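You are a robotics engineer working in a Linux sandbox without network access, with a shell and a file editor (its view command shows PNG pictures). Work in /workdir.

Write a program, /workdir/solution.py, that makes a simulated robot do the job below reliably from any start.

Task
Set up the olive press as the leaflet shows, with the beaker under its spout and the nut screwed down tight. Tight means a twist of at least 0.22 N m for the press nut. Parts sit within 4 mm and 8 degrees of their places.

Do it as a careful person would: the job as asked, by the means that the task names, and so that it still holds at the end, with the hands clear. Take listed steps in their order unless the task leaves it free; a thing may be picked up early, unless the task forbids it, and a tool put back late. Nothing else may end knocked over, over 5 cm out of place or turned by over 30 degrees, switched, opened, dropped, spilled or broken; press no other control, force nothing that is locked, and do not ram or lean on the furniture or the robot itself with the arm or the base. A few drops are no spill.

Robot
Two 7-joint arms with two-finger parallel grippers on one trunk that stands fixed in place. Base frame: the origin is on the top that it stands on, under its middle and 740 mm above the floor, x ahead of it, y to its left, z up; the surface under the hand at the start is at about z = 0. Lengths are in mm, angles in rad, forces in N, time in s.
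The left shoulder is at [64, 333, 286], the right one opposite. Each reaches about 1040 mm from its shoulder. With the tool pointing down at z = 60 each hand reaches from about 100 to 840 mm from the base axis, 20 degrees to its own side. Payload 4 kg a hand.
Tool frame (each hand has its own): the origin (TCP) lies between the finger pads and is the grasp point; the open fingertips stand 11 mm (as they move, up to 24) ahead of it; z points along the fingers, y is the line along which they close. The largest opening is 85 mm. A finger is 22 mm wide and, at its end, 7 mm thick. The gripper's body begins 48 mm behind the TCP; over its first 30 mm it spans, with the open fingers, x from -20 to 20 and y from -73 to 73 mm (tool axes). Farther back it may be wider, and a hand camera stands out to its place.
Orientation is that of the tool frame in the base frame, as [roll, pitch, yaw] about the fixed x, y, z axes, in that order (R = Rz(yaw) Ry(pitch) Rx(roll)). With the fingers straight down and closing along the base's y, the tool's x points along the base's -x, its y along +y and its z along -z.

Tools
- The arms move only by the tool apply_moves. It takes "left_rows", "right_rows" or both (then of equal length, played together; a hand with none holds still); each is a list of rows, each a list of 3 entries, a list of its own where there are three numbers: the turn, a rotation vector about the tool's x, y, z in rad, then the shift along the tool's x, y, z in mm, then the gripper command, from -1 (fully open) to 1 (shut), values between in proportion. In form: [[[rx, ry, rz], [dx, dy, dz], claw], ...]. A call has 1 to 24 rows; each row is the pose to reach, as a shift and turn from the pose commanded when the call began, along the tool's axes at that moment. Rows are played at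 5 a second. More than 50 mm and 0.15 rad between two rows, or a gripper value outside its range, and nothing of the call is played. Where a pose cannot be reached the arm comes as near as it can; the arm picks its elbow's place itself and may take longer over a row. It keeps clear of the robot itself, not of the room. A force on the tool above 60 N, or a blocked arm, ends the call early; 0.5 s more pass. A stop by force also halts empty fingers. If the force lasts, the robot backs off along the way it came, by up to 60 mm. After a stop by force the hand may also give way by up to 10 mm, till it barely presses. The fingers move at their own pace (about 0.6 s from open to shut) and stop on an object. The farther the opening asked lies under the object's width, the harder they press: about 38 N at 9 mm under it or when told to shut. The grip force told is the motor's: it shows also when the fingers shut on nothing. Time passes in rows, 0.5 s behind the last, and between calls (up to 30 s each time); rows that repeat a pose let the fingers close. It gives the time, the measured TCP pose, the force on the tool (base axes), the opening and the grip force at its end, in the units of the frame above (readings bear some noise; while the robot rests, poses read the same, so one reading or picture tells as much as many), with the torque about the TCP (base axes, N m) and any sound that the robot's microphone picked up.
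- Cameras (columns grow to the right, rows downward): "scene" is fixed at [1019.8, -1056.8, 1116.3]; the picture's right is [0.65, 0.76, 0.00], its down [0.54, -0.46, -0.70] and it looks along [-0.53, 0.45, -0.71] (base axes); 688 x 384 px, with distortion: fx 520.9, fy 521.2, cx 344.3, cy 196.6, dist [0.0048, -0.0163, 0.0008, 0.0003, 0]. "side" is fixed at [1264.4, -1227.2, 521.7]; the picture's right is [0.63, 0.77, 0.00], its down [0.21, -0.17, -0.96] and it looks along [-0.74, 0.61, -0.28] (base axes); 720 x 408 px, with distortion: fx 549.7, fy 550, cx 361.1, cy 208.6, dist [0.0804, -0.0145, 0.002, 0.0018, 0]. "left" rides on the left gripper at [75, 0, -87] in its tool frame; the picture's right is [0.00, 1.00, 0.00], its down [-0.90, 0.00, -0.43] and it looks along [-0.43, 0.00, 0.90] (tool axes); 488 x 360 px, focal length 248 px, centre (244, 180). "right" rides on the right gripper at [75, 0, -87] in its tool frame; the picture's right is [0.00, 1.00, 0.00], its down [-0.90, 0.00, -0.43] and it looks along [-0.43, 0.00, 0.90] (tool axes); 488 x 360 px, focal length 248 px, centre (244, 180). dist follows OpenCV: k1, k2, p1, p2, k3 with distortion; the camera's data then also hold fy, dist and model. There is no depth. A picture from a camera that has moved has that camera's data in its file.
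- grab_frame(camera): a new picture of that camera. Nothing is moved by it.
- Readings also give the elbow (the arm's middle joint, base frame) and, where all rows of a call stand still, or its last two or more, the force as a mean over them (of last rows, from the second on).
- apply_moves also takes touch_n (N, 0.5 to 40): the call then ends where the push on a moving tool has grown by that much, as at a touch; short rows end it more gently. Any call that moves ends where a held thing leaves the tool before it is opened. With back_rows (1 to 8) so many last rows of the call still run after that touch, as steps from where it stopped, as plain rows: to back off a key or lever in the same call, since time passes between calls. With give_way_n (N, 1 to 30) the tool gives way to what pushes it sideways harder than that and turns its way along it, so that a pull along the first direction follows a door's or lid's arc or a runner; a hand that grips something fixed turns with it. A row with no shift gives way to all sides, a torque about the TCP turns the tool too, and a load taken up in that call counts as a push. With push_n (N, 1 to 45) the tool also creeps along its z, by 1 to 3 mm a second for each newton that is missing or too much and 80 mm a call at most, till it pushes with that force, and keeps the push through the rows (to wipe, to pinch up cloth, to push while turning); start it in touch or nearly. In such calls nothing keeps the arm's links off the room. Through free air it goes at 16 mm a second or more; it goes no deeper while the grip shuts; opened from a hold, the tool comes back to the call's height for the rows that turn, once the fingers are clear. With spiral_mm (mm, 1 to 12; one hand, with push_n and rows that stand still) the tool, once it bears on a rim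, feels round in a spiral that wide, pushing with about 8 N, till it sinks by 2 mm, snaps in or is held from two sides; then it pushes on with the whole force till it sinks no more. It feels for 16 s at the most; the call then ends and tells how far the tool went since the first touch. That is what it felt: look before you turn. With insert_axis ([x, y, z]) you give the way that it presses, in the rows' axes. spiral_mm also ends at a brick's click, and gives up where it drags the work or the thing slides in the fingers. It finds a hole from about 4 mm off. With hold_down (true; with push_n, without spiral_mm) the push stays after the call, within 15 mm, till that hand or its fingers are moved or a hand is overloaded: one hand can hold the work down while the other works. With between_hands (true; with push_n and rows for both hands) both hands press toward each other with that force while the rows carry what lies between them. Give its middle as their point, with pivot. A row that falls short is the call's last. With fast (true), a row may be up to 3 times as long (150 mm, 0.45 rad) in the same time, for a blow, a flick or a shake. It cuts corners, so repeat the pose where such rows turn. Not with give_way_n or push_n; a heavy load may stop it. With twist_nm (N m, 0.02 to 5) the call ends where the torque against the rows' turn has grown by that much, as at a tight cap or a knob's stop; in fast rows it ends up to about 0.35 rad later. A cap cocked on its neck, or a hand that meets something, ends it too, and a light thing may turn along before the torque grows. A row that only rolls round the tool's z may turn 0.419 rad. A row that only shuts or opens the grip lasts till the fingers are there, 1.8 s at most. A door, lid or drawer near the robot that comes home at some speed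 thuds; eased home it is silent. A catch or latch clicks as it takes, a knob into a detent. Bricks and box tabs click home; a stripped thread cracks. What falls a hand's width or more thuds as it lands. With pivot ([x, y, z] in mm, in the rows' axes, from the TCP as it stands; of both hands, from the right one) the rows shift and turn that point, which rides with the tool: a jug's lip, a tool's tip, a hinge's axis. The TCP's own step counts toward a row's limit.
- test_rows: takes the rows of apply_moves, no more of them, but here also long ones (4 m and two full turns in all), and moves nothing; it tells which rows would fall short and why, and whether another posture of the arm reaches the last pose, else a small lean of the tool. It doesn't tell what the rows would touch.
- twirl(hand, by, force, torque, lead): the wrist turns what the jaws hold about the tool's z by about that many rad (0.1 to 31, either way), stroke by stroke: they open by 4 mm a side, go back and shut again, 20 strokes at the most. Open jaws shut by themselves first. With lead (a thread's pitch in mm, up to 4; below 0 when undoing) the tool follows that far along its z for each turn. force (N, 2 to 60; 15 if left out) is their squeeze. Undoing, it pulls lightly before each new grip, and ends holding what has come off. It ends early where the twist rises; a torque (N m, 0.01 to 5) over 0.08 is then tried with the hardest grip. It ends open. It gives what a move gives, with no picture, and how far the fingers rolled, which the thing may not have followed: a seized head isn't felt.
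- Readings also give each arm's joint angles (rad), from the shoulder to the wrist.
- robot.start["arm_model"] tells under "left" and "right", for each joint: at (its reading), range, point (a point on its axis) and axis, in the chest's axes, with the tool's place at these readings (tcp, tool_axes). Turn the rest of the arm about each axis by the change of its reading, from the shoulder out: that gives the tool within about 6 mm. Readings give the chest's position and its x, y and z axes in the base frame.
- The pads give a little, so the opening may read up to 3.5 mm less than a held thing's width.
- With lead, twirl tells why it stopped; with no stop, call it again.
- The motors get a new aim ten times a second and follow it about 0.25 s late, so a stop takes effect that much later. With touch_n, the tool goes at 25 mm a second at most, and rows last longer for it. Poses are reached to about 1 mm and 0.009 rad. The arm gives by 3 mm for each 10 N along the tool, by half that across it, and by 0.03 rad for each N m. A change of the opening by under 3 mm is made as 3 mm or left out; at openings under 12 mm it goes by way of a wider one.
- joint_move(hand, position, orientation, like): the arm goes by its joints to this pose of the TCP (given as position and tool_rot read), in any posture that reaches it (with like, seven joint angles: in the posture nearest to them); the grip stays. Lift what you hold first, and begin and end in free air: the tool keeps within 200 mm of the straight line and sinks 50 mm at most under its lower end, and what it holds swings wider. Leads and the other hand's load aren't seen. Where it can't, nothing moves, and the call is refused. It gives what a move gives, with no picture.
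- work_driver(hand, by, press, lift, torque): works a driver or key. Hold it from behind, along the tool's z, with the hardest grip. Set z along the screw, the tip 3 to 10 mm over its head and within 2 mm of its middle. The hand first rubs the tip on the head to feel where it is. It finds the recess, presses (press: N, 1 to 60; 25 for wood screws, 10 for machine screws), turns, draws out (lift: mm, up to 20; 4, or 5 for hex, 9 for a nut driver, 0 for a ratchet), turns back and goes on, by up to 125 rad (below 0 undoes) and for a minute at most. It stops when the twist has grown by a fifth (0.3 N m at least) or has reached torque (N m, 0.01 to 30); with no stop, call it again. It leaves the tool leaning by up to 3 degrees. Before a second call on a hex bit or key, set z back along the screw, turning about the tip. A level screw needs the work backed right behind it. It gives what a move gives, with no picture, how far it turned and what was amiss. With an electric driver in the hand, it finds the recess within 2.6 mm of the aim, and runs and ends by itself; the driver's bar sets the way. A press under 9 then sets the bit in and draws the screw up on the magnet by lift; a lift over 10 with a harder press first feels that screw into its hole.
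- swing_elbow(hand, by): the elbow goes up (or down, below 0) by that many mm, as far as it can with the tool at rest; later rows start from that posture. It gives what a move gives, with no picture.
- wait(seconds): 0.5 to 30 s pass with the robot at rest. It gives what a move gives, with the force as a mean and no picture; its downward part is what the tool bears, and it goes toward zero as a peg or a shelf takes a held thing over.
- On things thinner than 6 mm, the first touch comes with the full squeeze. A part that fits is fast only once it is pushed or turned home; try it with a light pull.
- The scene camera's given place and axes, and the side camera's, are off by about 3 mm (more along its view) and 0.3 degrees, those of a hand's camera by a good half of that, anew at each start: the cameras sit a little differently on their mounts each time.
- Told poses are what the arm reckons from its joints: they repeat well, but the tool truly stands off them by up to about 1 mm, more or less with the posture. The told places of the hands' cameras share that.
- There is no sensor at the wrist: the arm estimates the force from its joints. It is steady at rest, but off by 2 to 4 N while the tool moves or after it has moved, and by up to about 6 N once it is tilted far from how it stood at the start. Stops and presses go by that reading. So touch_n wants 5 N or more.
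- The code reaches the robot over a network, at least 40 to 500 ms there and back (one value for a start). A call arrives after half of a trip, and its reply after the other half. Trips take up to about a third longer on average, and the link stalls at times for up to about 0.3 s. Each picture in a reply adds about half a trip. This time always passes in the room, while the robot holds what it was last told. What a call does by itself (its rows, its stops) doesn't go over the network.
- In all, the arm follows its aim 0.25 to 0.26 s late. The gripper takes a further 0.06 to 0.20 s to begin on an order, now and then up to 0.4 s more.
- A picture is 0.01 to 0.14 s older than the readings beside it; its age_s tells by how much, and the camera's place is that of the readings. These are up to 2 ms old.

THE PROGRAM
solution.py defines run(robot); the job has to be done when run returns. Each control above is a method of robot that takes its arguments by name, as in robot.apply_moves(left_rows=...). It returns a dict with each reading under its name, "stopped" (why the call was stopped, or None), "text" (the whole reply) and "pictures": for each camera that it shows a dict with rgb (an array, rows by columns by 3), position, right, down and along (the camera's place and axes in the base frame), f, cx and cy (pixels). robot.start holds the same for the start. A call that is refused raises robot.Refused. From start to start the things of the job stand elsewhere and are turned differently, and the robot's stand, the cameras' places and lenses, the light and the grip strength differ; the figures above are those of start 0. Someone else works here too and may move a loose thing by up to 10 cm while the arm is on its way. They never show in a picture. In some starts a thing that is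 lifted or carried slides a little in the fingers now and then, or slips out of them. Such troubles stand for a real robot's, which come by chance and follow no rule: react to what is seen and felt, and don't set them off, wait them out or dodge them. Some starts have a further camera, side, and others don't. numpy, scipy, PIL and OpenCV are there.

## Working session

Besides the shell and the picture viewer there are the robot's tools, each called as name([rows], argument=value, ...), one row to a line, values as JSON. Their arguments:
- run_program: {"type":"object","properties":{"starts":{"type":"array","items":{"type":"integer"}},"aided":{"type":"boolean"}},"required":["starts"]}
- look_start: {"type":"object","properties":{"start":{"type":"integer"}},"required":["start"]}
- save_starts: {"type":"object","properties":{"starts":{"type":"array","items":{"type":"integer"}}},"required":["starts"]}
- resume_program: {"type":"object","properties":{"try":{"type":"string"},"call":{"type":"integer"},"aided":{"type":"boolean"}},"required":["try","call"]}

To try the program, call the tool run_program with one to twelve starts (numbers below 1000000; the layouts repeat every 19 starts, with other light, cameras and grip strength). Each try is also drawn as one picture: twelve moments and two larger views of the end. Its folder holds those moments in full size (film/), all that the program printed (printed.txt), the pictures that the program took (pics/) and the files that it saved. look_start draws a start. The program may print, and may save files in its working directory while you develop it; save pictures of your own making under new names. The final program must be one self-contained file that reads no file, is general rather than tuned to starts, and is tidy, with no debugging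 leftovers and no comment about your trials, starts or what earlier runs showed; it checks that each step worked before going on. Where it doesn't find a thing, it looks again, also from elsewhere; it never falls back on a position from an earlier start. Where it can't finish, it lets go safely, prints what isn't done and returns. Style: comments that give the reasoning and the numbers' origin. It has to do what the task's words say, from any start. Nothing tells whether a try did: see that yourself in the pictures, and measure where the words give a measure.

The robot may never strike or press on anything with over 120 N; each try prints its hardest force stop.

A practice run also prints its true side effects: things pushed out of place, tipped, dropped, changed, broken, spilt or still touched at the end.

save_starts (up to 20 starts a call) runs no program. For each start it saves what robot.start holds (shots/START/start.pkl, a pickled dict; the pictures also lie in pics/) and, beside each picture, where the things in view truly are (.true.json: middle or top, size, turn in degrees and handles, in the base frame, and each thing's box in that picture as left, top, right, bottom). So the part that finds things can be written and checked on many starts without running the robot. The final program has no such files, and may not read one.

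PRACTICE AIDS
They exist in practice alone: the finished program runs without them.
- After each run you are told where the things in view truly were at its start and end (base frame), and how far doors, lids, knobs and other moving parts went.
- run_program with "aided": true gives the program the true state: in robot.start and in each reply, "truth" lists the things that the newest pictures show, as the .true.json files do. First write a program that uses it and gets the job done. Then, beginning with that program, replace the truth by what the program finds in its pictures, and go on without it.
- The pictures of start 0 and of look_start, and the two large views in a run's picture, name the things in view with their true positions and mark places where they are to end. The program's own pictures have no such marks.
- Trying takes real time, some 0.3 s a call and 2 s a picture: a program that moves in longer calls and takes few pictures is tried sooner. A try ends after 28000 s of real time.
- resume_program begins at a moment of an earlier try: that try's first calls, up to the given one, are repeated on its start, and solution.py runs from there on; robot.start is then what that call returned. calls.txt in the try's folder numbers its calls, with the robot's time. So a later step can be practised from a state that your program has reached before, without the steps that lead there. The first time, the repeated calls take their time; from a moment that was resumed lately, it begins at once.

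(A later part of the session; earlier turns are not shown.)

```bash
cd /workdir && cat src/c_arm.py
```

```text
# ------------------------------------------------------------------------------------------- arms

WIDEST = 85.3
CAMERA = np.array([75.0, 0.0, -87.0])                   # in the tool frame
SIGHT = np.array([-0.174, 0.0, 0.985])                  # to the middle of what the fingers leave free
UPPER_ARM, FOREARM, HAND = 421.0, 314.0, 310.0          # between the joints of arm_model
LOWEST = 100.0      # nothing travels lower: the tallest loose part stands 80 mm high
TOUCH = 9.0         # the force estimate wanders by up to 6 N while the arm moves


class Setback(Exception):
    """A step did not go as planned."""


def viewing(point, distance, attitude):
    """The tool pose with that attitude from which the camera has point in free sight."""
    return shift(*(point - moved(attitude, CAMERA + distance * SIGHT))) @ attitude


def between(start, end, part):
    return start @ screw(unscrew(inv(start) @ end) * part)


class Arm:
    def __init__(self, robot, name):
        self.robot, self.name = robot, name
        model = robot.start['arm_model'][name]
        self.shoulder = np.add(robot.start['chest position'], [*model['point'][0][:2], 0])
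        # The two arms are mirror images, so their last joints count in opposite senses.
        self.sense = -np.sign(np.dot(model['axis'][6], model['tool_axes'][2]))
        self.offset = np.eye(4)     # brings this arm's readings in line with the other's
        self.mount = MOUNT
        self.claw = -1.0
        self.read(robot.start)

    def read(self, reply):
        told = shift(*reply[self.name + '_position'])
        told[:3, :3] = Rotation.from_euler('xyz', reply[self.name + '_tool_rot']).as_matrix()
        self.pose = self.offset @ told
        self.opening = reply[self.name + '_gripper_width']
        self.force = np.array(reply[self.name + '_wrist_force'])
        self.joints = np.array(reply[self.name + '_joint angles'])
        self.stopped = reply.get('stopped')

    def frame(self, pose):
        """With the elbow up: the span from shoulder to wrist, its direction, and that of the forearm."""
        reach = moved(pose, np.array([0, 0, -HAND])) - self.shoulder
        span, ahead = norm(reach), reach / norm(reach)
        up = np.array([0, 0, 1]) - ahead * ahead[2]
        cos = np.clip((span ** 2 + FOREARM ** 2 - UPPER_ARM ** 2) / (2 * span * FOREARM), -1, 1)
        return span, ahead, cos * ahead - np.sqrt(1 - cos ** 2) * up / norm(up)

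    def posture(self, pose):
        """That span, the wrist's bend and its roll."""
        span, _, forearm = self.frame(pose)
        forearm = forearm @ pose[:3, :3]
        return span, np.degrees(np.arccos(np.clip(forearm[2], -1, 1))), bearing(forearm)

    def ease(self, pose):
        """How far the pose is from the joints' ends and from a straight wrist, in about degrees."""
        span, bend, roll = self.posture(pose)
        return min((span - 250) / 3, (722 - span) / 3, bend - 16, 114 - bend, 168 - abs(roll))

    def rows(self, poses):
        rows, last = [], np.zeros(3)
        for pose in poses:
            motion = unscrew(inv(self.pose) @ pose)
            short_way = motion[3:]
            long_way = short_way * (1 - 2 * np.pi / max(norm(short_way), 1e-9))
            last = min(short_way, long_way, key=lambda way: norm(way - last))
            rows.append([last.tolist(), motion[:3].tolist(), self.claw])
        return {self.name + '_rows': rows}

    def can_follow(self, *legs):
        """Asks the robot, which also knows where it would meet itself. It takes 24 rows."""
        poses = [leg[i] for leg in legs
                 for i in np.unique(np.linspace(0, len(leg) - 1, 24 // len(legs)).round().astype(int))]
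        try:
            return 'fall short' not in self.robot.test_rows(**self.rows(poses))['text']
        except self.robot.Refused:
            return False

    def move(self, poses, pace=45.0, **guard):
        """Goes through the poses at pace mm a row. Tells whether it got there without a stop."""
        steps = []
        for start, end in zip([self.pose] + poses, poses):
            distance, angle = apart(start, end)
            count = int(max(distance / pace, angle / min(8, pace / 4))) + 1
            steps += [between(start, end, (i + 1) / count) for i in range(count)]
        for first in range(0, len(steps), 24):
            self.read(self.robot.apply_moves(**self.rows(steps[first:first + 24]), **guard))
            if self.stopped:
                return False
        return True

    def go(self, poses, pace=45.0, **guard):
        """A move that has to arrive."""
        if not self.move(poses, pace, **guard) or apart(self.pose, poses[-1])[0] > 10:
            raise Setback(f'the {self.name} arm did not arrive ({self.stopped})')

    def travel(self, poses, pace=45.0):
        """A long move through free air.

        Left alone, the elbow would wander toward the wall behind, and an upright upper arm would
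        spin until the first joint is at its end. Both show as a twist of the third joint.
        """
        for first in range(0, len(poses), 5):
            self.go(poses[first:first + 5], pace)
            if abs(self.joints[2]) > 0.5:
                self.untwist()

    def untwist(self):
        """Brings the elbow straight above the line from shoulder to wrist, with the tool in its place."""
        span, ahead, forearm = self.frame(self.pose)
        _, bend, roll = self.posture(self.pose)
        upper = span * ahead - FOREARM * forearm
        level = np.array([ahead[0], ahead[1], 0]) / norm(ahead[:2])
        hinge, wrist = np.cross([0, 0, 1], level), np.cross(forearm, self.pose[:3, 2])
        twist = bearing([hinge @ wrist, np.cross(hinge, wrist) @ forearm])
        like = np.radians([self.sense * bearing(ahead), bearing([upper[2], upper @ level]), 0,
                           np.degrees(self.joints[3]), -self.sense * twist, bend, self.sense * np.clip(self.nearest(roll), -170, 170)])
        told = inv(self.offset) @ self.pose
        with suppress(self.robot.Refused):      # then the twist is what keeps the arm off the robot
            self.read(self.robot.joint_move(hand=self.name, position=told[:3, 3].tolist(), like=like.tolist(),
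                                            orientation=Rotation.from_matrix(told[:3, :3]).as_euler('xyz').tolist()))

    def nearest(self, roll):
        """That roll of the wrist, give or take the full turn that brings it next to the present one."""
        told = self.sense * np.degrees(self.joints[6])
        return told + wrap(roll - told)

    def grip(self, opening):
        self.claw = float(np.clip(1 - 2 * opening / WIDEST, -1, 1))
        self.read(self.robot.apply_moves(**self.rows([self.pose])))

    def picture(self):
        self.read(self.robot.wait(seconds=0.5))     # the arm settles by up to 1.4 mm after a move
        shot = self.robot.grab_frame(camera=self.name)['pictures'][self.name]
        return Picture(shot, self.pose, self.mount, self.opening)

    def route(self, start, end, body, obstacles):
        """Poses from start straight up, round the arm's own base and straight down to end.

        body holds points of the hand and its load in the tool frame. They pass over the obstacles
        by 20 mm, and no higher than needed, so that a part that slips has not far to fall.
        """
        a, b = start[:3, 3] - self.shoulder, end[:3, 3] - self.shoulder
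        swing = wrap(bearing(b) - bearing(a))
        # The last joint cannot go all the way round: turn the way that keeps it within its range.
        roll = self.posture(start)[2]
        roll = self.nearest(roll) if start is self.pose else roll
        expected = swing + self.posture(end)[2] - roll
        spin = expected + wrap(bearing(end[:, 1]) - bearing(start[:, 1]) - expected)
        tilt = unscrew(inv(turn('z', spin) @ start) @ end) * [0, 0, 0, 1, 1, 1]
        parts = np.linspace(0, 1, int(max(norm(b - a) / 40, abs(spin) / 8, np.degrees(norm(tilt)) / 8)) + 2)
        tall = obstacles[obstacles[:, 2] > LOWEST - 20]

        def arc(bulge):
            poses, lifts = [], []
            for part in parts:
                radius = np.interp(part, [0, 1], [norm(a[:2]), norm(b[:2])]) + bulge * np.sin(np.pi * part)
                pose = turn('z', spin * part) @ start @ screw(tilt * part)
                pose[:3, 3] = self.shoulder + moved(turn('z', bearing(a) + swing * part),
                                                    np.array([radius, 0, a[2] + (b[2] - a[2]) * part]))
                points = moved(pose, body)
                under = np.where(cdist(points[:, :2], tall[:, :2]) < 25, tall[:, 2] + 20, 0)
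                lifts.append(max(0, (under.max(1, initial=LOWEST) - points[:, 2]).max()))
                poses.append(pose)
            heights = np.array([pose[2, 3] for pose in poses]) + lifts
            # One rise and one descent, each a pose early, as the arm cuts corners.
            heights = np.minimum(np.maximum.accumulate(heights), np.maximum.accumulate(heights[::-1])[::-1])
            heights = np.max([heights, np.r_[heights[1:], 0], np.r_[0, heights[:-1]]], axis=0)
            return [shift(z=z - pose[2, 3]) @ pose for pose, z in zip(poses, heights)]

        # A leaning hand that turns near the base or at full stretch needs a wider or closer arc.
        arcs = [arc(0)]
        if min(map(self.ease, arcs[0][1:-1]), default=0) < 0:
            arcs += [arc(bulge) for bulge in (70, 140, -70, -140)]
        return max(arcs, key=lambda poses: min(map(self.ease, poses[1:-1]), default=0)) + [end]
```

```bash
cd /workdir && cat src/d_scene.py
```

```text
# ------------------------------------------------------------------------------------------ scene

# In the order in which they are sought: a large thing, once known, explains away what looks like
# a small one on it.
STOCK = {PRESS: 1, LEAFLET: 1, BASKET: 2, MAT: 2, REST: 1, STAPLE: 2, PLATE: 2, DISC: 1, BLOCK: 4, NUT: 1, BEAKER: 1}
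# The arms' columns, and the trunk's pole with its clamp.
STAND = Mesh([tube(0, 48, 0, 330, 16, shift(62, y)) for y in (-331, 331)]
             + [tube(0, 62, 0, 130, 16), tube(0, 40, 130, 330, 16)])
FROM_ABOVE = turn('x', 180) @ shift(z=-1e5)
SURE = 0.6          # of a part's edges so many are met where it truly lies, mostly about 0.9


@dataclass(eq=False)
class Thing:
    kind: Kind
    pose: np.ndarray
    loose: bool = True      # it lies about on the table, where someone may move it

    @property
    def middle(self):
        return moved(self.pose, (self.kind.mesh.points.min(0) + self.kind.mesh.points.max(0)) / 2)


def standing(kind, mm, degrees):
    """The spread for a thing that stands flat on a known floor."""
    return mm, mm, 0.3, 0.1, 0.1, degrees if kind.period else 0.01


class Scene:
    """What is known to be where."""

    def __init__(self):
        self.things = []
        self.dropped = set()    # the kinds of which one may lie any way up

    def all(self, kind):
        return [thing for thing in self.things if thing.kind.whole is kind]

    def lose(self, thing):
        self.things.remove(thing)
        self.dropped.add(thing.kind.whole)

    def lacks(self, kind):
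        return len(self.all(kind)) < STOCK[kind]

    def others(self, thing=None):
        return [(STAND, np.eye(4))] + [(other.kind.mesh, other.pose) for other in self.things if other is not thing]

    def cloud(self, thing=None):
        """Points on everything but thing."""
        return np.vstack([moved(pose, mesh.skin) for mesh, pose in self.others(thing)])

    def shown(self, thing, points, picture):
        """Which of these points of thing are in the picture and behind nothing else."""
        eye = inv(picture.eye)
        screens = np.vstack([picture.hand] + [mesh.front(eye @ pose) for mesh, pose in self.others(thing)])
        return picture.shows(moved(eye @ thing.pose, points), screens)

    def sight(self, thing, pictures, spread, least=0.6, fitter=match):
        """Fits thing in those pictures that should show at least that part of it.

        Returns its pose and the share of its edges met, which is None if no picture shows it.
        """
        pictures = [picture for picture in pictures if self.shown(thing, thing.kind.mesh.plan[0], picture).mean() >= least]
        if not pictures:
            return thing.pose, None
        starts = [thing.pose] + [thing.pose @ turn('z', angle) for angle in thing.kind.doubles if thing.loose]
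        return max((fitter(thing.kind.mesh, start, pictures, spread, self.others(thing)) for start in starts),
                   key=lambda result: result[1])

    def coloured(self, thing, pictures):
        """Whether it has its colour wherever that shows."""
        spots = np.array(thing.kind.spots, float)
        hues = np.concatenate([picture.likeness(thing.kind.colour)[picture.pixels(moved(thing.pose, spots), np.zeros((1, 3)))]
                               [self.shown(thing, spots + [0, 0, 0.5], picture), 0] for picture in pictures])
        return len(hues) == 0 or hues.mean() > 0.5

    def covered(self, thing):
        """Whether something else is known to stand in its place."""
        below = moved(thing.pose, np.array(thing.kind.spots, float)) * [1, 1, 0]
        screens = [mesh.front(FROM_ABOVE @ pose) for mesh, pose in self.others(thing)
                   if not (thing.kind is STAPLE and mesh is REST.mesh)]
        return hidden(moved(FROM_ABOVE, below), np.vstack(screens)).any()

    def discover(self, whole, pictures):
        kinds = [whole] + [kind for kind in FALLEN if kind.whole is whole and whole in self.dropped]
        least, found = 0.35 if whole is LEAFLET else 0.6, []
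        for kind in kinds:
            if kind is STAPLE:      # too small to be found alone: they stand in the sockets of their rest
                guesses = [(pictures, rest.pose @ shift(0, y, 40 - STAPLE_DEPTH)) for rest in self.all(REST) for y in (-28, 28)]
            else:
                guesses = [([picture], pose) for picture in pictures for pose in picture.guesses(kind, 0, STOCK[whole] + 2)]
            for first, pose in guesses:
                thing = Thing(kind, pose, loose=kind not in (PRESS, LEAFLET))
                if self.covered(thing) or any(other.kind is kind and share > SURE and apart(pose, other.pose)[0] < 4
                                              for share, other in found):
                    continue
                thing.pose, share = self.sight(thing, first, standing(kind, 2, 3), least)
                if share and share > 0.45 and self.coloured(thing, first):
                    thing.pose, share = self.sight(thing, pictures, standing(kind, 1, 1), least)
                    found.append((share or 0, thing))
        for share, thing in sorted(found, key=lambda entry: -entry[0]):
            if share > SURE and self.lacks(whole) and not self.covered(thing) and self.coloured(thing, pictures):
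                self.things.append(thing)

    def review(self, pictures):
        """Follows the loose things, forgets those that are gone and seeks all that are lacking."""
        for thing in [thing for thing in self.things if thing.loose]:
            pose, share = self.sight(thing, pictures, standing(thing.kind, 1.5, 2))
            if share is not None:
                thing.pose = pose
                if share < SURE - 0.1:
                    self.things.remove(thing)
        for kind in STOCK:
            if self.lacks(kind):
                self.discover(kind, pictures)
```

```bash
cd /workdir && cat src/e_grasp.py
```

```text
# ----------------------------------------------------------------------------------------- grasps

@dataclass(eq=False)
class Grasp:
    tool: np.ndarray    # in the part's frame
    width: float
    slack: float        # how far each finger stands off the part on the way in
    cost: float

    @property
    def opening(self):
        return self.width + 2 * self.slack

    @property
    def release(self):
        return max(self.width + 4, 14)      # the gripper does not go straight to less than 12 mm


def pinch(place, heading, lean, width, slack=7.0, cost=0.0):
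    """A grasp with the ends of the pads over place, and their lowest corner at its height."""
    rise = 11 * (np.cos(np.radians(lean)) + abs(np.sin(np.radians(lean))))
    tool = place @ shift(z=rise) @ pointing_down(heading, lean) @ shift(z=11 - tip_ahead(width))
    return Grasp(tool, width, slack, cost + abs(lean) / 60)


# A hand that stands upright beside the spindle meets it with its links, so most grasps lean.
GRASPS = {
    BEAKER: [pinch(shift(z=24), 0, lean, 56) for lean in (0, 20)],
    # The inner pad bears on its edges in the mat's hole, 15 mm from the middle, and any more lean would
    # wedge the mat out. The hand clears the spindle best if that stands 33 degrees off the pads' line.
    MAT: [pinch(turn('z', 33 * side) @ shift(36.2, 0, 4.5), 90 * side * camera, 30 * camera, 41.6, slack=6)
          for side in (-1, 1) for camera in (-1, 1)],
    # The inner finger has to stay above the mats, which end 34 mm under the rim.
    BASKET: [pinch(turn('z', STAVE * stave) @ shift(67.7, 0, 55), heading, lean, 7.5, cost=0.6 * abs(stave))
             for stave in range(-2, 3) for heading in (-90, 90) for lean in (20, 32, 45)],
    # The higher the camera, the less it sees of the staple's legs.
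    STAPLE: [pinch(shift(0, y, 32), 90, lean, 34, slack=6, cost=lean / 20) for y in (-3, 0, 3) for lean in (-15, 0, 15, 30)],
    PLATE: [pinch(shift(x, 0, 15), heading, lean, 7.2) for x in (37, 41) for heading in (0, 180) for lean in (-11, 0, 11)],
    # Off the block's middle, the inner finger finds room between the spindle and a plate's fin.
    BLOCK: [pinch(shift(x, 0, 12), 0, lean, 24, slack=6) for x in (-15.5, 15.5) for lean in (-25, 25, 38)],
    DISC: [pinch(shift(z=8), 0, 0, 32)],
    NUT: [pinch(shift(z=4), 0, 0, 34)],
}


def askew(kind, place, width, leans, slack=5.0):
    """Grasps of a fallen part across place (in the upright part's frame), from those of the leans that come from above."""
    tools = [kind.rest @ place @ pointing_down(heading, side * lean) @ shift(z=11 - tip_ahead(width))
             for heading in (0, 180) for side in (-1, 1) for lean in leans]
    return [Grasp(tool, width, slack, 1 + tool[2, 2]) for tool in tools if tool[2, 2] < -0.3]


def rescue_grasps(kind):
    """Where it can be, a fallen part is pinched along the line about which it has to be turned back."""
    lying = turn('z', bearing(kind.rest[1]) - 90)       # its y is that line
    if kind.whole is BASKET:
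        return [grasp for stave in (-3, 3) for z in (62, 70)
                for grasp in askew(kind, turn('z', STAVE * stave + 90) @ shift(0, -67.7, z), 7.5, (20, 35, 50))]
    if kind.whole is STAPLE:    # the pads' corners just clear the table
        return askew(kind, lying @ shift(-12.5, 0, 38), 34, (30, 45, 60))
    if kind.whole is NUT and abs(kind.rest[2, 2]) < 0.5:
        return askew(kind, shift(0, 3, 11) @ turn('z', 90) @ turn('y', 90) @ turn('z', 90), 22, (0, 20))
    place, width, leans = {BEAKER: (shift(z=24), 55, (35, 45, 55)), PLATE: (shift(31.4, 0, 6), 59, (100, 115, 130)),
                           BLOCK: (shift(-25, 0, 12), 24, (35, 45, 55)), DISC: (shift(z=2), 76, (120, 130)),
                           NUT: (shift(z=6), 34, (120, 130))}[kind.whole]
    return askew(kind, place @ lying, width, leans, min(5, (WIDEST - width) / 2))


GRASPS.update((kind, rescue_grasps(kind)) for kind in FALLEN)


def alike(pose, period):
    """The poses in which a part with that period looks just as it does at pose."""
    return [pose @ turn('z', angle) for angle in np.arange(0, 360, period or 15)]


def room(tool, opening, cloud):
    """The least distance from the hand to the points or the table, below 0 where they enter it."""
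    boxes = hand_boxes(opening)
    points = moved(inv(tool), cloud)
    points[:, 1] = abs(points[:, 1])
    points = points[(abs(points[:, 0]) < 115) & (points[:, 1] < 90) & (points[:, 2] < 40)]
    beyond = np.maximum(boxes[:, None, ::2] - points, points - boxes[:, None, 1::2])
    distances = norm(np.maximum(beyond, 0), axis=2) + np.minimum(beyond.max(2), 0)
    # The table's height is known far better than the place of anything on it.
    return min(distances.min(initial=20), 3 * moved(tool, merged(hand_solids(boxes))[0])[:, 2].min())


@dataclass(eq=False)
class Plan:
    arm: Arm
    thing: Thing
    grasp: Grasp
    opening: float
    spin: np.ndarray            # which of the thing's like poses the grasp counts from
    goal: np.ndarray
    merit: float
    origin: np.ndarray = None   # where the thing was taken from
    held: np.ndarray = None     # its pose in the tool frame while it is in the fingers

    @property
    def pick(self):
        return self.thing.pose @ self.spin @ self.grasp.tool

    @property
    def place(self):
        return self.goal @ self.grasp.tool


def plans(scene, arms, things, goals):
    """The ways to bring one of the things to one of the goals."""
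    kind, found = things[0].kind, []
    clearing = SPINDLE_TOP + 25 - goals[0][2, 3] if goals[0][2, 3] > 50 else LOWEST

    def near(thing, pose):
        cloud = scene.cloud(thing)
        return cloud[norm(cloud[:, :2] - pose[:2, 3], axis=1) < 280]

    def best(arm, grasp, poses, rise, merit):
        eases = [min(arm.ease(shift(z=z) @ pose @ grasp.tool) for z in (0, rise)) for pose in poses]
        rated = [(merit(pose @ grasp.tool), np.interp(ease, [2, 12, 25], [0, 2.5, 3]), pose)
                 for pose, ease in zip(poses, eases) if ease > 2]
        # The hand's boxes are a little larger than the hand, and a loose neighbour gives way.
        return sorted([(a + b, pose) for a, b, pose in rated if a > -3], key=lambda entry: -entry[0])[:2]

    for thing in things:
        here, there = near(thing, thing.pose), near(thing, goals[0])
        for arm, grasp in itertools.product(arms, GRASPS[kind]):
            opening = grasp.opening if thing.loose else grasp.release      # the press leaves no room for more
            places = best(arm, grasp, goals, clearing, lambda tool: min(room(tool, grasp.release, there), 5))
            picks = places and best(arm, grasp, alike(thing.pose, kind.period), LOWEST,
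                                    lambda tool: np.interp(room(tool, opening, here), [-30, 3, 12], [-30, 3, 6]))
            found += [Plan(arm, thing, grasp, opening, inv(thing.pose) @ start, goal, a + b - grasp.cost)
                      for (a, start), (b, goal) in itertools.product(picks, places)]
    return found
```

```bash
cd /workdir && cat src/f_job.py
```

```text
# -------------------------------------------------------------------------------------------- job

# Seen from 400 mm, these points cover the table: each with the arm that looks at it.
SURVEY = [('left', 280, 120), ('left', 380, -80), ('left', 180, -80),
          ('right', 350, -420), ('right', 380, -680), ('right', 180, -680)]
PARKED = {'left': shift(350, 330, 400) @ pointing_down(0), 'right': shift(350, -740, 400) @ pointing_down(-55)}
HAND_POINTS = Mesh(hand_solids(hand_boxes(WIDEST)[[0, 2, 4, 6, 8, 9, 10]])).skin[::25]
MAT_ASIDE = 11.0    # so far off the middle a mat leaves room for a finger beside the spindle
NUT_SEAT = TRAY_FLOOR + 124     # the top of the thrust disc
CRANK = 36.0        # at this radius the shut fingers fit between the nut's hub and the balls of its bar
TIGHT = 0.55        # N m: still over 0.22 if the force reads 4 N high and bears on the fingers' inner edge

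# The leaflet's steps in their order: the parts, and their places over the middle of the tray's floor.
# The heights add up from the parts: mats 23, plates 12, blocks 24.
STEPS = [
    ('beaker', BEAKER, [shift(BEAKER_RING, 0, BOARD_TOP - TRAY_FLOOR)]),
    ('lower mat', MAT, [shift()]),
    ('upper mat', MAT, [shift(z=23)]),
    ('basket', BASKET, [turn('z', 180), shift()]),
    ('staples', STAPLE, [shift(0, y, LUG[2] - STAPLE_DEPTH) for y in (LUG[1], -LUG[1])]),
    ('half plates', PLATE, [shift(z=46) @ turn('z', angle) for angle in (180, 0)]),
    ('lower blocks', BLOCK, [shift(0, y, 58) for y in (31, -31)]),
    ('upper blocks', BLOCK, [turn('z', 90) @ shift(0, y, 82) for y in (31, -31)]),
    ('thrust disc', DISC, [shift(z=106)]),
    ('nut', NUT, [shift(z=SPINDLE_TOP - 6.5 - TRAY_FLOOR)])]     # the spindle's tip has no thread


@dataclass(eq=False)
class Place:
    kind: Kind
    pose: np.ndarray
    thing: Thing = None     # what has been put there
    tries: int = 0          # how often that has been set right

    @property
    def slack(self):
        """Well inside the 4 mm allowed, as the cameras err by up to 1 mm, but not worth many tries."""
        return min(2.2 + 0.4 * self.tries, 3.5)

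    @property
    def period(self):
        return 0 if self.kind is NUT else self.kind.period

    def misfit(self, pose):
        """By how much the worst point of the thing lies off where it would be at pose."""
        relative = inv(pose) @ self.thing.pose
        yaw = bearing(relative[:, 0])
        spin = round(yaw / self.period) * self.period if self.period else yaw
        points = self.kind.mesh.points
        # Heights are measured less well, and what a part lies on sees to them. With a staple it is the
        # other way round: the lugs see to its place, and its head may lean as far as they let it.
        weights = [0.5, 0.5, 0.7] if self.kind is STAPLE else [1, 1, 0.6]
        return norm((moved(relative @ turn('z', -spin), points) - points) * weights, axis=1).max()

    @property
    def filled(self):
        return self.thing is not None and self.misfit(self.pose) < self.slack


class Job:
    def __init__(self, robot):
        self.robot, self.scene = robot, Scene()
        self.arms = {name: Arm(robot, name) for name in ('right', 'left')}
        self.arm = self.arms['right']   # the one at work
        self.plan = None                # the carry under way
        self.misses = Counter()         # how often an arm has failed with a grasp

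    @property
    def press(self):
        return self.scene.all(PRESS)[0].pose

    # ---------------------------------------------------------------------------- getting about

    def route(self, arm, start, end, thing=None, held=None):
        body = HAND_POINTS if thing is None else np.vstack([HAND_POINTS, moved(held, thing.kind.mesh.skin[::12])])
        return arm.route(start, end, body, self.scene.cloud(thing)[::6])

    def park(self, arm):
        if apart(arm.pose, PARKED[arm.name])[0] > 20:
            arm.travel(self.route(arm, arm.pose, PARKED[arm.name]))

    def use(self, arm):
        """Only one arm at a time is over the parts."""
        for other in self.arms.values():
            if other is not arm:
                self.park(other)
        self.arm = arm

    def reaches(self, arm, end, *onward):
        """Sets that arm to work, and tells whether it can get to end and along the legs after that."""
        self.use(arm)
        return arm.can_follow(self.route(arm, arm.pose, end), *onward)

    def withdraw(self):
        self.arm.go(self.route(self.arm, self.arm.pose, self.arm.pose)[:1], pace=15)
        self.arm.grip(WIDEST)

    def view(self, name, point, distance, heading=0, lean=0):
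        """A list with a picture of point, empty if that arm cannot get there. heading counts from its reach."""
        arm, point = self.arms[name], np.array(point, float)
        pose = viewing(point, distance, pointing_down(bearing(point - arm.shoulder) + heading, lean))
        if not self.reaches(arm, pose):
            return []
        arm.travel(self.route(arm, arm.pose, pose))
        return [arm.picture()]

    # ---------------------------------------------------------------------------------- looking

    def prepare(self):
        """Finds the press, and learns from it and from the fingers how each camera sits."""
        for arm in self.arms.values():
            arm.grip(WIDEST)
            arm.mount = calibrate([arm.picture()])[0]
        for name, x, y in SURVEY[3:] + SURVEY[:3]:
            self.scene.discover(PRESS, self.view(name, (x, y, 0), 400))
            if not self.scene.lacks(PRESS):
                break
        else:
            raise Setback('the press was not found')
        press, = self.scene.all(PRESS)
        # Errors of the mount turn with the hand, so views from all round tell them from the press's.
        views = {'right': [(-120, 0), (0, 0), (120, 0)], 'left': [(130, -15), (0, 25), (-130, -15)]}
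        for name, arm in self.arms.items():
            tray = moved(press.pose, np.array([20, 0, TRAY_FLOOR]))
            mount, seen, share = calibrate(sum((self.view(name, tray, 330, *view) for view in views[name]), []), press.pose)
            if share < SURE:
                raise Setback(f'the {name} camera did not make out the press')
            if name == 'right':
                press.pose = shift(*seen[:2, 3]) @ turn('z', bearing(seen[:, 0]))
            arm.mount, arm.offset = mount, shift(*(press.pose - seen)[:3, 3])
            arm.pose = arm.offset @ arm.pose
        self.survey()

    def survey(self):
        pictures = sum((self.view(name, (x, y, 0), 400) for name, x, y in SURVEY), [])
        # One more, toward the back, for the leaflet and what stands close before it.
        self.scene.review(pictures + self.view('right', (100, -640, 80), 340, 75, -15))

    def lacking(self):
        return [kind for kind in STOCK if kind is not LEAFLET and self.scene.lacks(kind)]

    def search(self, x, y):
        """Looks for what has gone: round x, y first, and then all over the table."""
        self.scene.review(sum((self.view(self.arm.name, (x, y + aside, 0), 360) for aside in (-70, 70)), []))
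        if self.lacking():
            self.survey()

    def inspect(self, place, pictures, fresh):
        """Measures the part at place, from two more sides if it seems amiss. Tells whether it is there."""
        thing, expected, spread = place.thing, place.thing.pose, [(1, 1, 0.4, 0.4, 0.4, 1), (5, 5, 2.5, 2.5, 2.5, 5)]
        thing.pose, share = self.scene.sight(thing, pictures, spread, 0.2 if fresh else 0.5, track)
        if share is None and not fresh or share and share > SURE and place.misfit(expected) < place.slack:
            return True
        thing.pose = expected
        pictures = sum((self.view('right', thing.middle, 300, heading) for heading in (-60, 60)), pictures)
        thing.pose, share = self.scene.sight(thing, pictures, spread, 0.2, track)
        if not share or share < SURE:
            print(f'Setback: the {thing.kind.name} is not where it was put.')
            self.scene.lose(thing)
            place.thing = None
        return place.thing is not None

    # ------------------------------------------------------------------------ picking and placing

    def choose(self, things, goals):
        """The best plan that an arm can follow, if there is one."""
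        options = plans(self.scene, self.arms.values(), things, goals)
        for plan in sorted(options, key=lambda plan: 1.5 * self.misses[plan.arm, plan.grasp] - plan.merit)[:30]:
            carry = self.route(plan.arm, plan.pick, plan.place, plan.thing, inv(plan.pick) @ plan.thing.pose)
            if self.reaches(plan.arm, plan.pick, carry):
                return plan
        return None

    def sidestep(self, thing, pose):
        """The shift that takes a thing at pose out from under the spout, which overhangs the beaker by 13 mm."""
        under = thing.kind is BEAKER and apart(pose, self.press @ shift(BEAKER_RING, 0, BOARD_TOP))[0] < 30
        return shift(*22 * under * self.press[:3, 0])

    def take(self, plan):
        arm, thing = plan.arm, plan.thing
        arm.travel(self.route(arm, arm.pose, plan.pick)[:-1])
        planned, space = thing.pose, room(plan.pick, plan.opening, self.scene.cloud(thing))
        self.scene.review([arm.picture()])
        if (thing not in self.scene.things or apart(thing.pose, planned)[0] > 6
                or room(plan.pick, plan.opening, self.scene.cloud(thing)) < min(space - 3, 1)):
            raise Setback(f'the {thing.kind.name} or something near it has been moved')
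        self.plan, pick = plan, plan.pick
        arm.grip(plan.opening)
        arm.go([shift(z=arm.pose[2, 3] - pick[2, 3]) @ pick, pick], pace=5, touch_n=TOUCH)
        arm.grip(0)
        plan.origin, plan.held, thing.loose = thing.pose @ plan.spin, inv(plan.grasp.tool), False
        outside = self.sidestep(thing, plan.origin)
        arm.go([shift(z=3) @ pick, shift(z=3) @ outside @ pick, shift(z=30) @ outside @ pick], pace=6, touch_n=2 * TOUCH)
        self.check_load()

    def holding(self):
        return self.plan is not None and self.plan.held is not None and self.arm.opening > 3

    def check_load(self):
        """Measures how the part sits in the fingers. Returns the tool pose that puts it at its goal."""
        arm, plan, thing = self.arm, self.plan, self.plan.thing
        picture = arm.picture()
        if not self.holding():
            raise Setback(f'the {thing.kind.name} is not in the fingers')
        # One picture tells distance poorly, so the fit is left only the ways in which a part can move in
        # the fingers: it may sink, and it may swing between the pads by as much as it hangs beside them.
        pads = shift(*moved(arm.pose, np.array([0, 0, tip_ahead(arm.opening) - 8]))) @ turn('z', bearing(arm.pose[:, 1]))
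        thing.pose = arm.pose @ plan.held
        swing = 1 + norm(thing.middle[:2] - pads[:2, 3]) / 6
        thing.pose, share = track(thing.kind.mesh, thing.pose, [picture],
                                  [(0.4, 0.4, 0.5, 0.7, 0.7, 0.7), (0.6, 0.4, 4, swing, 0.8 * swing, 3)],
                                  self.scene.others(thing), pads)
        if share < SURE:
            raise Setback(f'the {thing.kind.name} does not sit in the fingers as it should')
        plan.held = inv(arm.pose) @ thing.pose
        tool, cloud = plan.goal @ inv(plan.held), self.scene.cloud(thing)
        if room(tool, plan.grasp.release, cloud) < min(0, room(plan.place, plan.grasp.release, cloud) - 2):
            raise Setback(f'the {thing.kind.name} has slid too far for the hand to get in with it')
        return tool

    def set_down(self):
        """Brings the part to its goal, with a look at it high above that and one just before it lands."""
        arm, plan, thing = self.arm, self.plan, self.plan.thing
        outside = self.sidestep(thing, plan.goal)
        arm.travel(self.route(arm, arm.pose, outside @ plan.goal @ inv(plan.held), thing, plan.held)[:-1], pace=30)
        # If it catches, it is tried to either side along the pads, where its place is the least sure.
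        for aside in 0, 2.5, -2.5:
            aside = shift(*aside * np.cross(arm.pose[:3, 1], [0, 0, 1]))
            tool = aside @ self.check_load()
            if arm.move([shift(z=arm.pose[2, 3] - tool[2, 3]) @ outside @ tool, shift(z=4) @ outside @ tool, shift(z=4) @ tool],
                        pace=4, touch_n=TOUCH):
                tool = aside @ self.check_load()
                if arm.move([shift(z=3) @ tool], pace=2, touch_n=TOUCH):
                    arm.move([shift(z=-3) @ tool], pace=0.8, touch_n=TOUCH)
            if arm.pose[2, 3] < tool[2, 3] + 3.5 or not self.holding():
                return
            arm.go([shift(z=8) @ arm.pose], pace=4)
        raise Setback(f'the {thing.kind.name} catches on something')

    def let_go(self, pose):
        """Leaves the part, which is taken to lie at pose."""
        arm, plan = self.arm, self.plan
        arm.grip(max(plan.grasp.release, arm.opening + 4))
        plan.thing.pose, self.plan = pose, None
        arm.go([shift(z=32) @ arm.pose], pace=5)
        self.withdraw()

    def put_back(self):
        """Returns the part to where it was taken from, level if the hand has room for that."""
        arm, plan, thing = self.arm, self.plan, self.plan.thing
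        tool = plan.origin @ inv(plan.held)
        if min(room(tool, plan.grasp.release, self.scene.cloud(thing)), arm.ease(tool)) < 0:
            tool = plan.origin @ plan.grasp.tool
        outside = self.sidestep(thing, arm.pose @ plan.held)
        arm.move([outside @ arm.pose], pace=4, touch_n=TOUCH)
        arm.travel(self.route(arm, arm.pose, tool, thing, plan.held)[:-1], pace=30)
        arm.move([shift(z=-3) @ tool], pace=3, touch_n=TOUCH)
        thing.loose = norm((plan.origin - self.press)[:2, 3]) > 140
        self.let_go(plan.origin)

    def centre_mat(self, place):
        """Pushes the mat home with the edges of both fingers, which leave it no way to roll off.

        Tells whether a hand could get behind it.
        """
        mat, gap = place.thing, 24
        way = (mat.pose - place.pose)[:3, 3]
        aside = shift(*place.pose[:3, 3]) @ turn('z', bearing(way))
        rim = aside @ shift(np.sqrt(57 ** 2 - (gap / 2) ** 2) - 1, 0, 11)     # the arm gives by that 1 mm
        options = [rim @ pointing_down(heading, lean) @ shift(11 if heading == 0 else -11, 0, -tip_ahead(gap))
                   for heading, lean in ((0, 0), (0, -15), (180, 15), (180, 30))]
        cloud = self.scene.cloud(mat)

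        def merit(option):
            arm, tool = option
            return min(room(tool, gap, cloud), 4) + min(arm.ease(tool), 15) / 3 + (arm is self.arm)

        for arm, end in sorted(itertools.product(self.arms.values(), options), key=merit, reverse=True):
            start = shift(*aside[:3, 0] * (norm(way[:2]) + 5)) @ end
            if self.reaches(arm, start, [end]):
                break
        else:
            return False
        arm.travel(self.route(arm, arm.pose, start)[:-1])
        arm.grip(gap)
        arm.go([shift(z=25) @ start], pace=15)
        arm.go([start], pace=4, touch_n=TOUCH)
        arm.move([end], pace=1.5, touch_n=12)
        arm.go([start, shift(z=30) @ start], pace=6)
        mat.pose = place.pose
        self.withdraw()
        return True

    # ------------------------------------------------------------------------------------ steps

    def goals(self, place):
        """The poses at which a part for that place may be let go."""
        pose = place.pose
        if place.kind is STAPLE:    # its legs have under 2 mm of play in the lugs, so it goes where they are
            lugs = np.vstack([moved(half.pose, np.array([LUG, LUG * np.array([1, -1, 1])])) for half in self.scene.all(BASKET)])
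            one, other = lugs[np.argsort(norm(lugs - pose[:3, 3], axis=1))[:2]]
            pose = shift(*(one + other)[:2] / 2, pose[2, 3]) @ turn('z', bearing(one - other))
        goals = alike(pose, place.period)
        if place.kind is MAT:       # the hand can push it home only from the side away from its own column
            away = bearing(pose[:3, 3] - self.arms['right'].shoulder)
            return [goal @ shift(MAT_ASIDE) for goal in goals if abs(wrap(bearing(goal[:, 0]) - away)) < 65]
        if place.kind is NUT:       # the wrist has to have the first turn of it in hand
            return [goal for goal in goals if all(arm.posture(goal @ GRASPS[NUT][0].tool)[2] > 0 for arm in self.arms.values())]
        return goals

    def relocate(self, thing):
        """Moves an awkward part to a free spot, turned upright, or at least so far that it topples upright."""
        kind, cloud = thing.kind, self.scene.cloud(thing)[::6, :2]
        spots = np.mgrid[240:440:20, -720:160:20].reshape(2, -1).T
        halfway = (thing.pose + self.press)[:2, 3] / 2      # there either arm can get at it
        spot = spots[np.argmax(np.minimum(cdist(spots, cloud).min(1), 110) - norm(spots - halfway, axis=1) / 12)]
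        tipped = np.degrees(np.arccos(kind.rest[2, 2]))
        for angle in np.arange(tipped, 0.58 * tipped - 1, -12):
            pose = turn('y', -angle) @ shift(*-kind.mesh.points.mean(0))
            pose = shift(z=-moved(pose, kind.mesh.points)[:, 2].min()) @ pose
            plan = self.choose([thing], [goal @ pose for goal in alike(shift(*spot), 30)])
            if plan:
                break
        else:
            raise Setback(f'no arm can move the {kind.name}')
        self.take(plan)
        self.set_down()
        self.let_go(plan.goal)
        self.scene.lose(thing)
        self.search(*spot)

    def fill(self, place):
        """Brings a part to the place, or sets right the one that lies there."""
        if place.thing:
            place.tries += 1
            if place.kind is MAT and self.centre_mat(place):
                return
        things = [place.thing] if place.thing else [thing for thing in self.scene.all(place.kind) if thing.loose]
        if not things:
            raise Setback(f'no {place.kind.name} is in sight')
        things = [thing for thing in things if thing.kind is place.kind] or things[:1]
        kind = things[0].kind
        direct = kind is place.kind or place.kind is STAPLE     # a staple cannot stand, so it goes straight in
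        plan = direct and self.choose(things, [goal @ inv(kind.rest) for goal in self.goals(place)])
        if not plan:
            self.relocate(things[0])
            return
        self.take(plan)
        self.set_down()
        place.thing, pose = plan.thing, plan.goal @ kind.rest
        place.thing.kind = place.kind
        if place.kind is NUT and self.holding():    # a part of a turn under a light push starts it on the thread
            self.arm.move([self.arm.pose @ turn('z', angle) for angle in (75, 150)], push_n=6)
            pose = shift(*pose[:3, 3]) @ turn('z', bearing((self.arm.pose @ plan.held)[:, 0]))
        self.let_go(pose)

    def free_hand(self):
        """Leaves the hand open and above the parts, whatever it was at."""
        plan = self.plan
        if plan and (self.holding() or plan.held is None):
            self.misses[plan.arm, plan.grasp] += 1
        if self.holding():
            self.put_back()
        elif plan and plan.held is not None:
            self.scene.lose(plan.thing)
        self.plan = None
        self.withdraw()

    def complete(self, places):
        """Works at the places of one step until all are seen to be filled."""
        for _ in range(6 + 2 * len(places)):
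            place = next((place for place in places if not place.filled), None)
            if place is None:
                return
            try:
                self.fill(place)
                amiss = False
            except Setback as setback:
                print(f'Setback: {setback}.')
                self.free_hand()
                amiss = True
            for other in places:
                if other.thing not in self.scene.things:
                    other.thing = None
            pictures = [self.arm.picture()]
            for other in places:
                if other.thing and not self.inspect(other, pictures, other is place):
                    amiss = True
            if amiss:
                self.search(*pictures[0].tool[:2, 3])
        if not all(place.filled for place in places):
            raise Setback(f'the {places[0].kind.name} could not be brought to its place')

    def tighten(self, nut):
        """Winds the nut down by its bar with the shut fingers, until it bears a twist of TIGHT."""
        arm, spindle = self.arms['right'], shift(*self.press[:2, 3], NUT_SEAT + 4 + tip_ahead(0))
        attitude = pointing_down(bearing(spindle[:3, 3] - arm.shoulder))

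        def at(angle):
            return spindle @ turn('z', angle) @ shift(CRANK) @ turn('z', -angle) @ attitude

        angle = bearing(nut.pose[:, 0]) + 90
        if not self.reaches(arm, at(angle), [at(angle - step) for step in range(30, 720, 30)]):
            raise Setback('the arm cannot go round the spindle')
        arm.travel(self.route(arm, arm.pose, at(angle))[:-1])
        arm.grip(0)
        arm.go([at(angle)], pace=4, touch_n=TOUCH)
        unloaded, twist = arm.force, 0
        for _ in range(4):
            # The thread's lead is 2 mm, so the 11 mm down to the disc take under six turns.
            if arm.move([at(angle - step) for step in np.arange(7.5, 7 * 360, 7.5)], pace=10, touch_n=12):
                break
            # A stop may be a false alarm. The arm gives 1 mm to 2 N, so a firm nut answers this with 25 N.
            angle = bearing((arm.pose - spindle)[:, 3])
            arm.move([at(angle - 12), at(angle - 24)], pace=2)
            arm.read(self.robot.wait(seconds=1))
            twist = np.cross((arm.pose - spindle)[:3, 3], arm.force - unloaded)[2] / 1000
            angle = bearing((arm.pose - spindle)[:, 3])
            if twist > TIGHT:
                break
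        arm.move([at(angle + 20), at(angle + 40)], pace=6)
        self.withdraw()
        # The fingers' edge met the bar some 25 degrees ahead of their middle.
        nut.pose = shift(*spindle[:2, 3], NUT_SEAT) @ turn('z', angle - 25)
        pictures = self.view('right', nut.middle, 200)
        nut.pose, share = self.scene.sight(nut, pictures, [(0.5, 0.5, 0.5, 0.5, 0.5, 4), (0.5, 0.5, 5, 1, 1, 12)], 0.2, track)
        if twist < TIGHT or not share or share < SURE or nut.pose[2, 3] > NUT_SEAT + 3:
            raise Setback('the nut did not come down tight on the disc')

    def finish(self):
        self.free_hand()
        for arm in self.arms.values():
            self.park(arm)


def run(robot):
    job, undone = Job(robot), [name for name, _, _ in STEPS] + ['tightening']
    try:
        job.prepare()
        for name, kind, poses in STEPS:
            job.complete([Place(kind, job.press @ shift(z=TRAY_FLOOR) @ pose) for pose in poses])
            undone.remove(name)
        job.tighten(*job.scene.all(NUT))
        print('The press is set up and its nut is tight.')
    except (Setback, robot.Refused) as setback:
        print(f'Stopped: {setback}. Not done: {", ".join(undone)}.')
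    try:
        job.finish()
    except (Setback, robot.Refused) as setback:
        print(f'The arms are not parked: {setback}.')
```

```bash
cd /workdir && cat dev/hooks.py dev/lg.sh dev/lp.py dev/ed.py dev/embed.py dev/t_plan.py mk.py; ls runs | tail -20
```

```text
# ---- development hooks
import pickle,time,traceback,sys as _sys
np.set_printoptions(suppress=True,precision=1,linewidth=200)
_log=open('log.txt','w');_jl=open('joints.txt','w');_n=[0];CALLS=[0];CLOCK=[0]
def log(*a): _print('[%d %.0fs]'%(CALLS[0],CLOCK[0]),*a,file=_log,flush=True)
_print=print
def print(*a): log('PRINT',*a);_print(*a)
def P6(T): u=unscrew(T);return np.r_[u[:3],np.degrees(u[3:])]
class Spy:
    def __init__(s,r): s.r=r;s.start=r.start;s.Refused=r.Refused
    def __getattr__(s,n):
        def f(**k):
            CALLS[0]+=1
            try: out=getattr(s.r,n)(**k)
            except s.r.Refused as e: log('REFUSED',n,str(e)[:200]);raise
            CLOCK[0]=out.get('clock',CLOCK[0])
            if n=='test_rows' and 'fall short' in out['text']: log('  test:',out['text'][:260].replace('\n',' '))
            if n in('apply_moves','wait','swing_elbow','joint_move'):
                a='left' if 'left_rows' in k or k.get('hand')=='left' else 'right'
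                _print(CALLS[0],n[:5],a[0],'%.1f'%CLOCK[0],np.round(out[a+'_position']).astype(int),np.round(np.degrees(out[a+'_joint angles'])).astype(int),np.round(out[a+'_elbow']).astype(int),file=_jl,flush=True)
                g={x:y for x,y in k.items() if not x.endswith('_rows')}
                snd=[l for l in out['text'].split('\n') if 'sound' in l.lower() or 'heard' in l.lower()]
                if out['stopped'] or snd or VERBOSE or out[a+'_elbow'][0]<-110 or out[a+'_joint angles'][5]<0:
                    log('   ',a[0],len(k.get(a+'_rows',[])),g or '',np.array(out[a+'_position']),'F',np.array(out[a+'_wrist_force']),'el',np.round(out[a+'_elbow']),'w',out[a+'_gripper_width'],out[a+'_grip_force'],(out['stopped'] or '')[:70],*snd)
            return out
        return f
VERBOSE=False
def overlay(p,items,name):
    im=cv2.resize(p.rgb[:,:,::-1],None,fx=2,fy=2,interpolation=cv2.INTER_CUBIC);im=((im/255.)**.75*255).astype(np.uint8).copy()
    for mesh,T,others in items:
        e=inv(p.eye);pts,_=p.outline(mesh,e@T,[m.front(e@w) for m,w in others])
        for u,v in p.project(pts)[::2]: cv2.circle(im,(int((2*u+.5)*16),int((2*v+.5)*16)),12,(0,255,0),-1,cv2.LINE_AA,4)
    cv2.imwrite('o%03d_%s.jpg'%(CALLS[0],name.replace(' ','_')),im)
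_pic=Arm.picture;LAST=[None]
def _picture(s):
    p=LAST[0]=_pic(s);pickle.dump(dict(tool=p.tool,mount=s.mount,opening=s.opening,f=p.focus,c=p.middle+.5,png=cv2.imencode('.png',p.rgb)[1]),open('p%03d.pkl'%CALLS[0],'wb'));return p
Arm.picture=_picture
_match=match
FITS=[]
def match(*a,**k): r=_match(*a,**k);FITS.append(r[1]);return r
def hook(cls,name,after):
    f=getattr(cls,name)
    def g(s,*a,**k):
        r=None
        try: r=f(s,*a,**k);return r
        finally:
            try: after(s,r,*a,**k)
            except Exception: log('HOOK',traceback.format_exc())
    setattr(cls,name,g)
def _ch(j,p,*a):
    if p is None: return
    c=j.scene.cloud(p.thing);log('plan',p.thing.kind.name,p.arm.name,'at',p.thing.pose[:3,3],'lean',round(np.degrees(np.arcsin(p.grasp.tool[2,0]))),'room %.1f/%.1f ease %d/%d'%(room(p.pick,p.opening,c),room(p.place,p.grasp.release,c),p.arm.ease(p.pick),p.arm.ease(p.place)))
hook(Job,'choose',_ch)
def shares(): return np.round(100*np.array(FITS[-5:])).astype(int)
def _cl(j,r,*a,**k):
    p=j.plan
    log('  held',P6(p.held@p.grasp.tool),'share',shares(),'w',p.arm.opening);overlay(LAST[0],[(p.thing.kind.mesh,p.thing.pose,j.scene.others(p.thing))],'held')
hook(Job,'check_load',_cl)
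def _in(j,r,pl,pics,fresh):
    t=pl.thing
    if t is None: log('  inspect LOST',shares());overlay(LAST[0],[],'insp');return
    log('  inspect',t.kind.name,'fresh' if fresh else 'other',P6(inv(j.press)@t.pose),'misfit %.1f'%pl.misfit(pl.pose),'share',shares(),'' if LAST[0] is pics[0] else 'SECOND LOOK');overlay(LAST[0],[(t.kind.mesh,t.pose,j.scene.others(t))],'insp')
hook(Job,'inspect',_in)
_rev=Scene.review
def _review(s,P,*a,**k):
    b={t:t.pose for t in s.things};_rev(s,P,*a,**k)
    d=dict(gone=[(t.kind.name,b[t][:2,3].round().tolist()) for t in b if t not in s.things],new=[(kn(t.kind),t.pose[:3,3].round().tolist()) for t in s.things if t not in b],moved=[(t.kind.name,round(float(apart(t.pose,b[t])[0]),1)) for t in s.things if t in b and apart(t.pose,b[t])[0]>2.5],lacks=[k.name for k in STOCK if s.lacks(k)])
    if len(d['new'])>8: d['new']=len(d['new'])
    if any(d.values()): log('  review',len(P),{k:v for k,v in d.items() if v})
    if len(P)==1: overlay(P[0],[(t.kind.mesh,t.pose,s.others(t)) for t in s.things],'rev')
Scene.review=_review
def save(j):
    i=_n[0];_n[0]+=1
    pickle.dump(dict(i=i,calls=CALLS[0],things=[(kn(t.kind),t.pose,t.loose) for t in j.scene.things],arm=j.arm.name,arms={n:(a.mount,a.offset,a.claw) for n,a in j.arms.items()}),open('state%02d.pkl'%i,'wb'));log('STATE',i)
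def _pr(j,r): log('press',P6(j.press),[(a.offset[:3,3],P6(inv(MOUNT)@a.mount)) for a in j.arms.values()]);save(j)
hook(Job,'prepare',_pr)
hook(Job,'complete',lambda j,r,*a:save(j))
def _ti(j,r,nut): log('nut',P6(inv(j.press)@nut.pose),shares());overlay(LAST[0],[(nut.kind.mesh,nut.pose,[])],'nut')
hook(Job,'tighten',_ti)
_t0=Job.tighten
def _t1(j,nut):
    global VERBOSE
    VERBOSE=True
    try: _t0(j,nut)
    finally: VERBOSE=False
Job.tighten=_t1
KINDS={k.name:k for k in STOCK};KINDS.update({i:k for i,k in enumerate(FALLEN)})
def kn(k): return k.name if k.whole is k else FALLEN.index(k)
def restore(j,d):
    j.scene.things=[Thing(KINDS[n],np.array(T),l) for n,T,l in d['things']];CALLS[0]=d['calls'];_n[0]=d['i']+1;j.arm=j.arms[d.get('arm','right')]
    for n,a in j.arms.items():
        a.mount,a.offset,a.claw=d['arms'][n];a.read(j.robot.start)
    del STEPS[:d['i']]
_run=run
def run(robot):
    if 'STATE' in globals(): Job.prepare=lambda j:restore(j,STATE)
    try: _run(Spy(robot))
    except Exception as e: log(traceback.format_exc());_print('CRASH',repr(e))
#!/bin/bash
# lg.sh run from to
sed -n "/STATE $2/,/STATE $3/p" /workdir/runs/$1/log.txt | grep -v "test:" | sed -E "s/^\[([0-9]+) [0-9]+s\] +/\1 /; s/share \[.* ([0-9]+)\]/s\1/; s/el \[[^]]*\] //; s/stopped in (row [0-9]+) \([a-z]+ hand\): the (force|held).*/STOP \1 \2/; s/\{'touch_n': ([0-9]+).0\}/t\1/; s/\[ +/[/g" | tr -s ' ' | cut -c1-${4:-150}
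import sys;sys.path.insert(0,'/workdir')
import pickle,glob,numpy as np,cv2
from solution import *
np.set_printoptions(suppress=True,precision=1,linewidth=200)
def P6(T): u=unscrew(T);return np.r_[u[:3],np.degrees(u[3:])]
def lp(run,n):
    d=pickle.load(open(f'/workdir/runs/{run}/p{n:03d}.pkl','rb'))
    return Picture(dict(rgb=cv2.imdecode(d['png'],1),f=d['f'],cx=d['c'][0],cy=d['c'][1]),d['tool'],d['mount'],d['opening'])
def ov(p,items,k=6,box=None,gam=.75):
    im=cv2.resize(p.rgb[:,:,::-1],None,fx=k,fy=k,interpolation=cv2.INTER_CUBIC);im=((im/255.)**gam*255).astype(np.uint8).copy()
    for mesh,T,*o in items:
        e=inv(p.eye);pts,_=p.outline(mesh,e@T,[m.front(e@w) for m,w in (o[0] if o else [])])
        for u,v in p.project(pts): cv2.circle(im,(int((k*(u+.5)-.5)*16),int((k*(v+.5)-.5)*16)),16 if k>2 else 10,(0,255,0),-1,cv2.LINE_AA,4)
    return im if box is None else im[box[1]*k:box[3]*k,box[0]*k:box[2]*k]
def mont(ims,cols,out='/workdir/v/a.png'):
    while len(ims)%cols: ims.append(0*ims[0])
    cv2.imwrite(out,np.vstack([np.hstack(ims[i:i+cols]) for i in range(0,len(ims),cols)]))
def sub(f,a,b,n=1):
    f='/workdir/'+f;s=open(f).read();assert s.count(a)>=1,(f,a);assert n==0 or s.count(a)==1,('many',a);open(f,'w').write(s.replace(a,b))
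A,B,C,D,E,F=['src/'+x+'.py' for x in 'a_geom b_vision c_arm d_scene e_grasp f_job'.split()]
# embed.py statefile -> dev/x_state.py
import sys,pickle,base64
b=open(sys.argv[1],'rb').read();print('call',pickle.loads(b)['calls'])
open('/workdir/dev/x_state.py','w').write('import base64\nSTATE=pickle.loads(base64.b64decode(%r))\n'%base64.b64encode(b).decode())
from lp import *
from truth import truth
import time,types
K=dict(beaker=BEAKER,mat=MAT,basket=BASKET,plate=PLATE,block=BLOCK,disc=DISC,nut=NUT,rest=REST,leaflet=LEAFLET,press=PRESS,staple=STAPLE)
def mkjob(s):
    st=pickle.load(open(f'/workdir/shots/{s}/start.pkl','rb'));j=Job(types.SimpleNamespace(start=st));sc=j.scene
    for n,T in truth(s):
        T=T@shift(98) if n=='leaflet' else T
        if not any(t.kind is K[n] and apart(t.pose,T)[0]<5 for t in sc.things): sc.things.append(Thing(K[n],T))
    sc.things.append(Thing(PRESS,shift(245,-350 if min(t.pose[1,3] for t in sc.all(BLOCK))<-165 else -300)));return j
if __name__=='__main__':
  for s in map(int,sys.argv[1:]):
    j=mkjob(s);sc=j.scene;line=[];t0=time.time()
    for name,k,poses in STEPS:
      for g in poses:
        pc=Place(k,j.press@shift(z=TRAY_FLOOR)@g);th=[t for t in sc.all(k) if t.loose]
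        if not th: line.append('none');continue
        pls=plans(sc,j.arms.values(),th,j.goals(pc))
        if not pls: line.append("NOPLAN "+k.name+str(th[0].pose[:2,3]));th[0].pose=pc.pose;th[0].loose=False;continue
        pl=max(pls,key=lambda p:p.merit);c=sc.cloud(pl.thing);G=pl.grasp
        line.append('%s:%s n%d l%d r%.0f/%.1f e%d/%d'%(k.name[-5:],pl.arm.name[0],len(pls),round(np.degrees(np.arcsin(G.tool[2,0]))),room(pl.pick,G.opening,c),room(pl.place,G.release,c),pl.arm.ease(pl.pick),pl.arm.ease(pl.place)))
        pl.thing.pose=pc.pose;pl.thing.loose=False
    print(s,j.press[1,3],'%.0fs'%(time.time()-t0),' | '.join(line))
import sys,glob
parts=sorted(glob.glob('/workdir/src/[a-z]_*.py'))
s=''.join(open(p).read() for p in parts)
for e in sys.argv[1:]: s+='\n\n'+open(e).read()
open('/workdir/solution.py','w').write(s.rstrip()+'\n')
015_start1
016_start1
017_start41
017_start43
018_start45
018_start48
019_start49
019_start50
019_start51
019_start52
019_start53
019_start54
020_start55
020_start56
020_start57
020_start58
020_start59
020_start60
020_start61
020_start63
```

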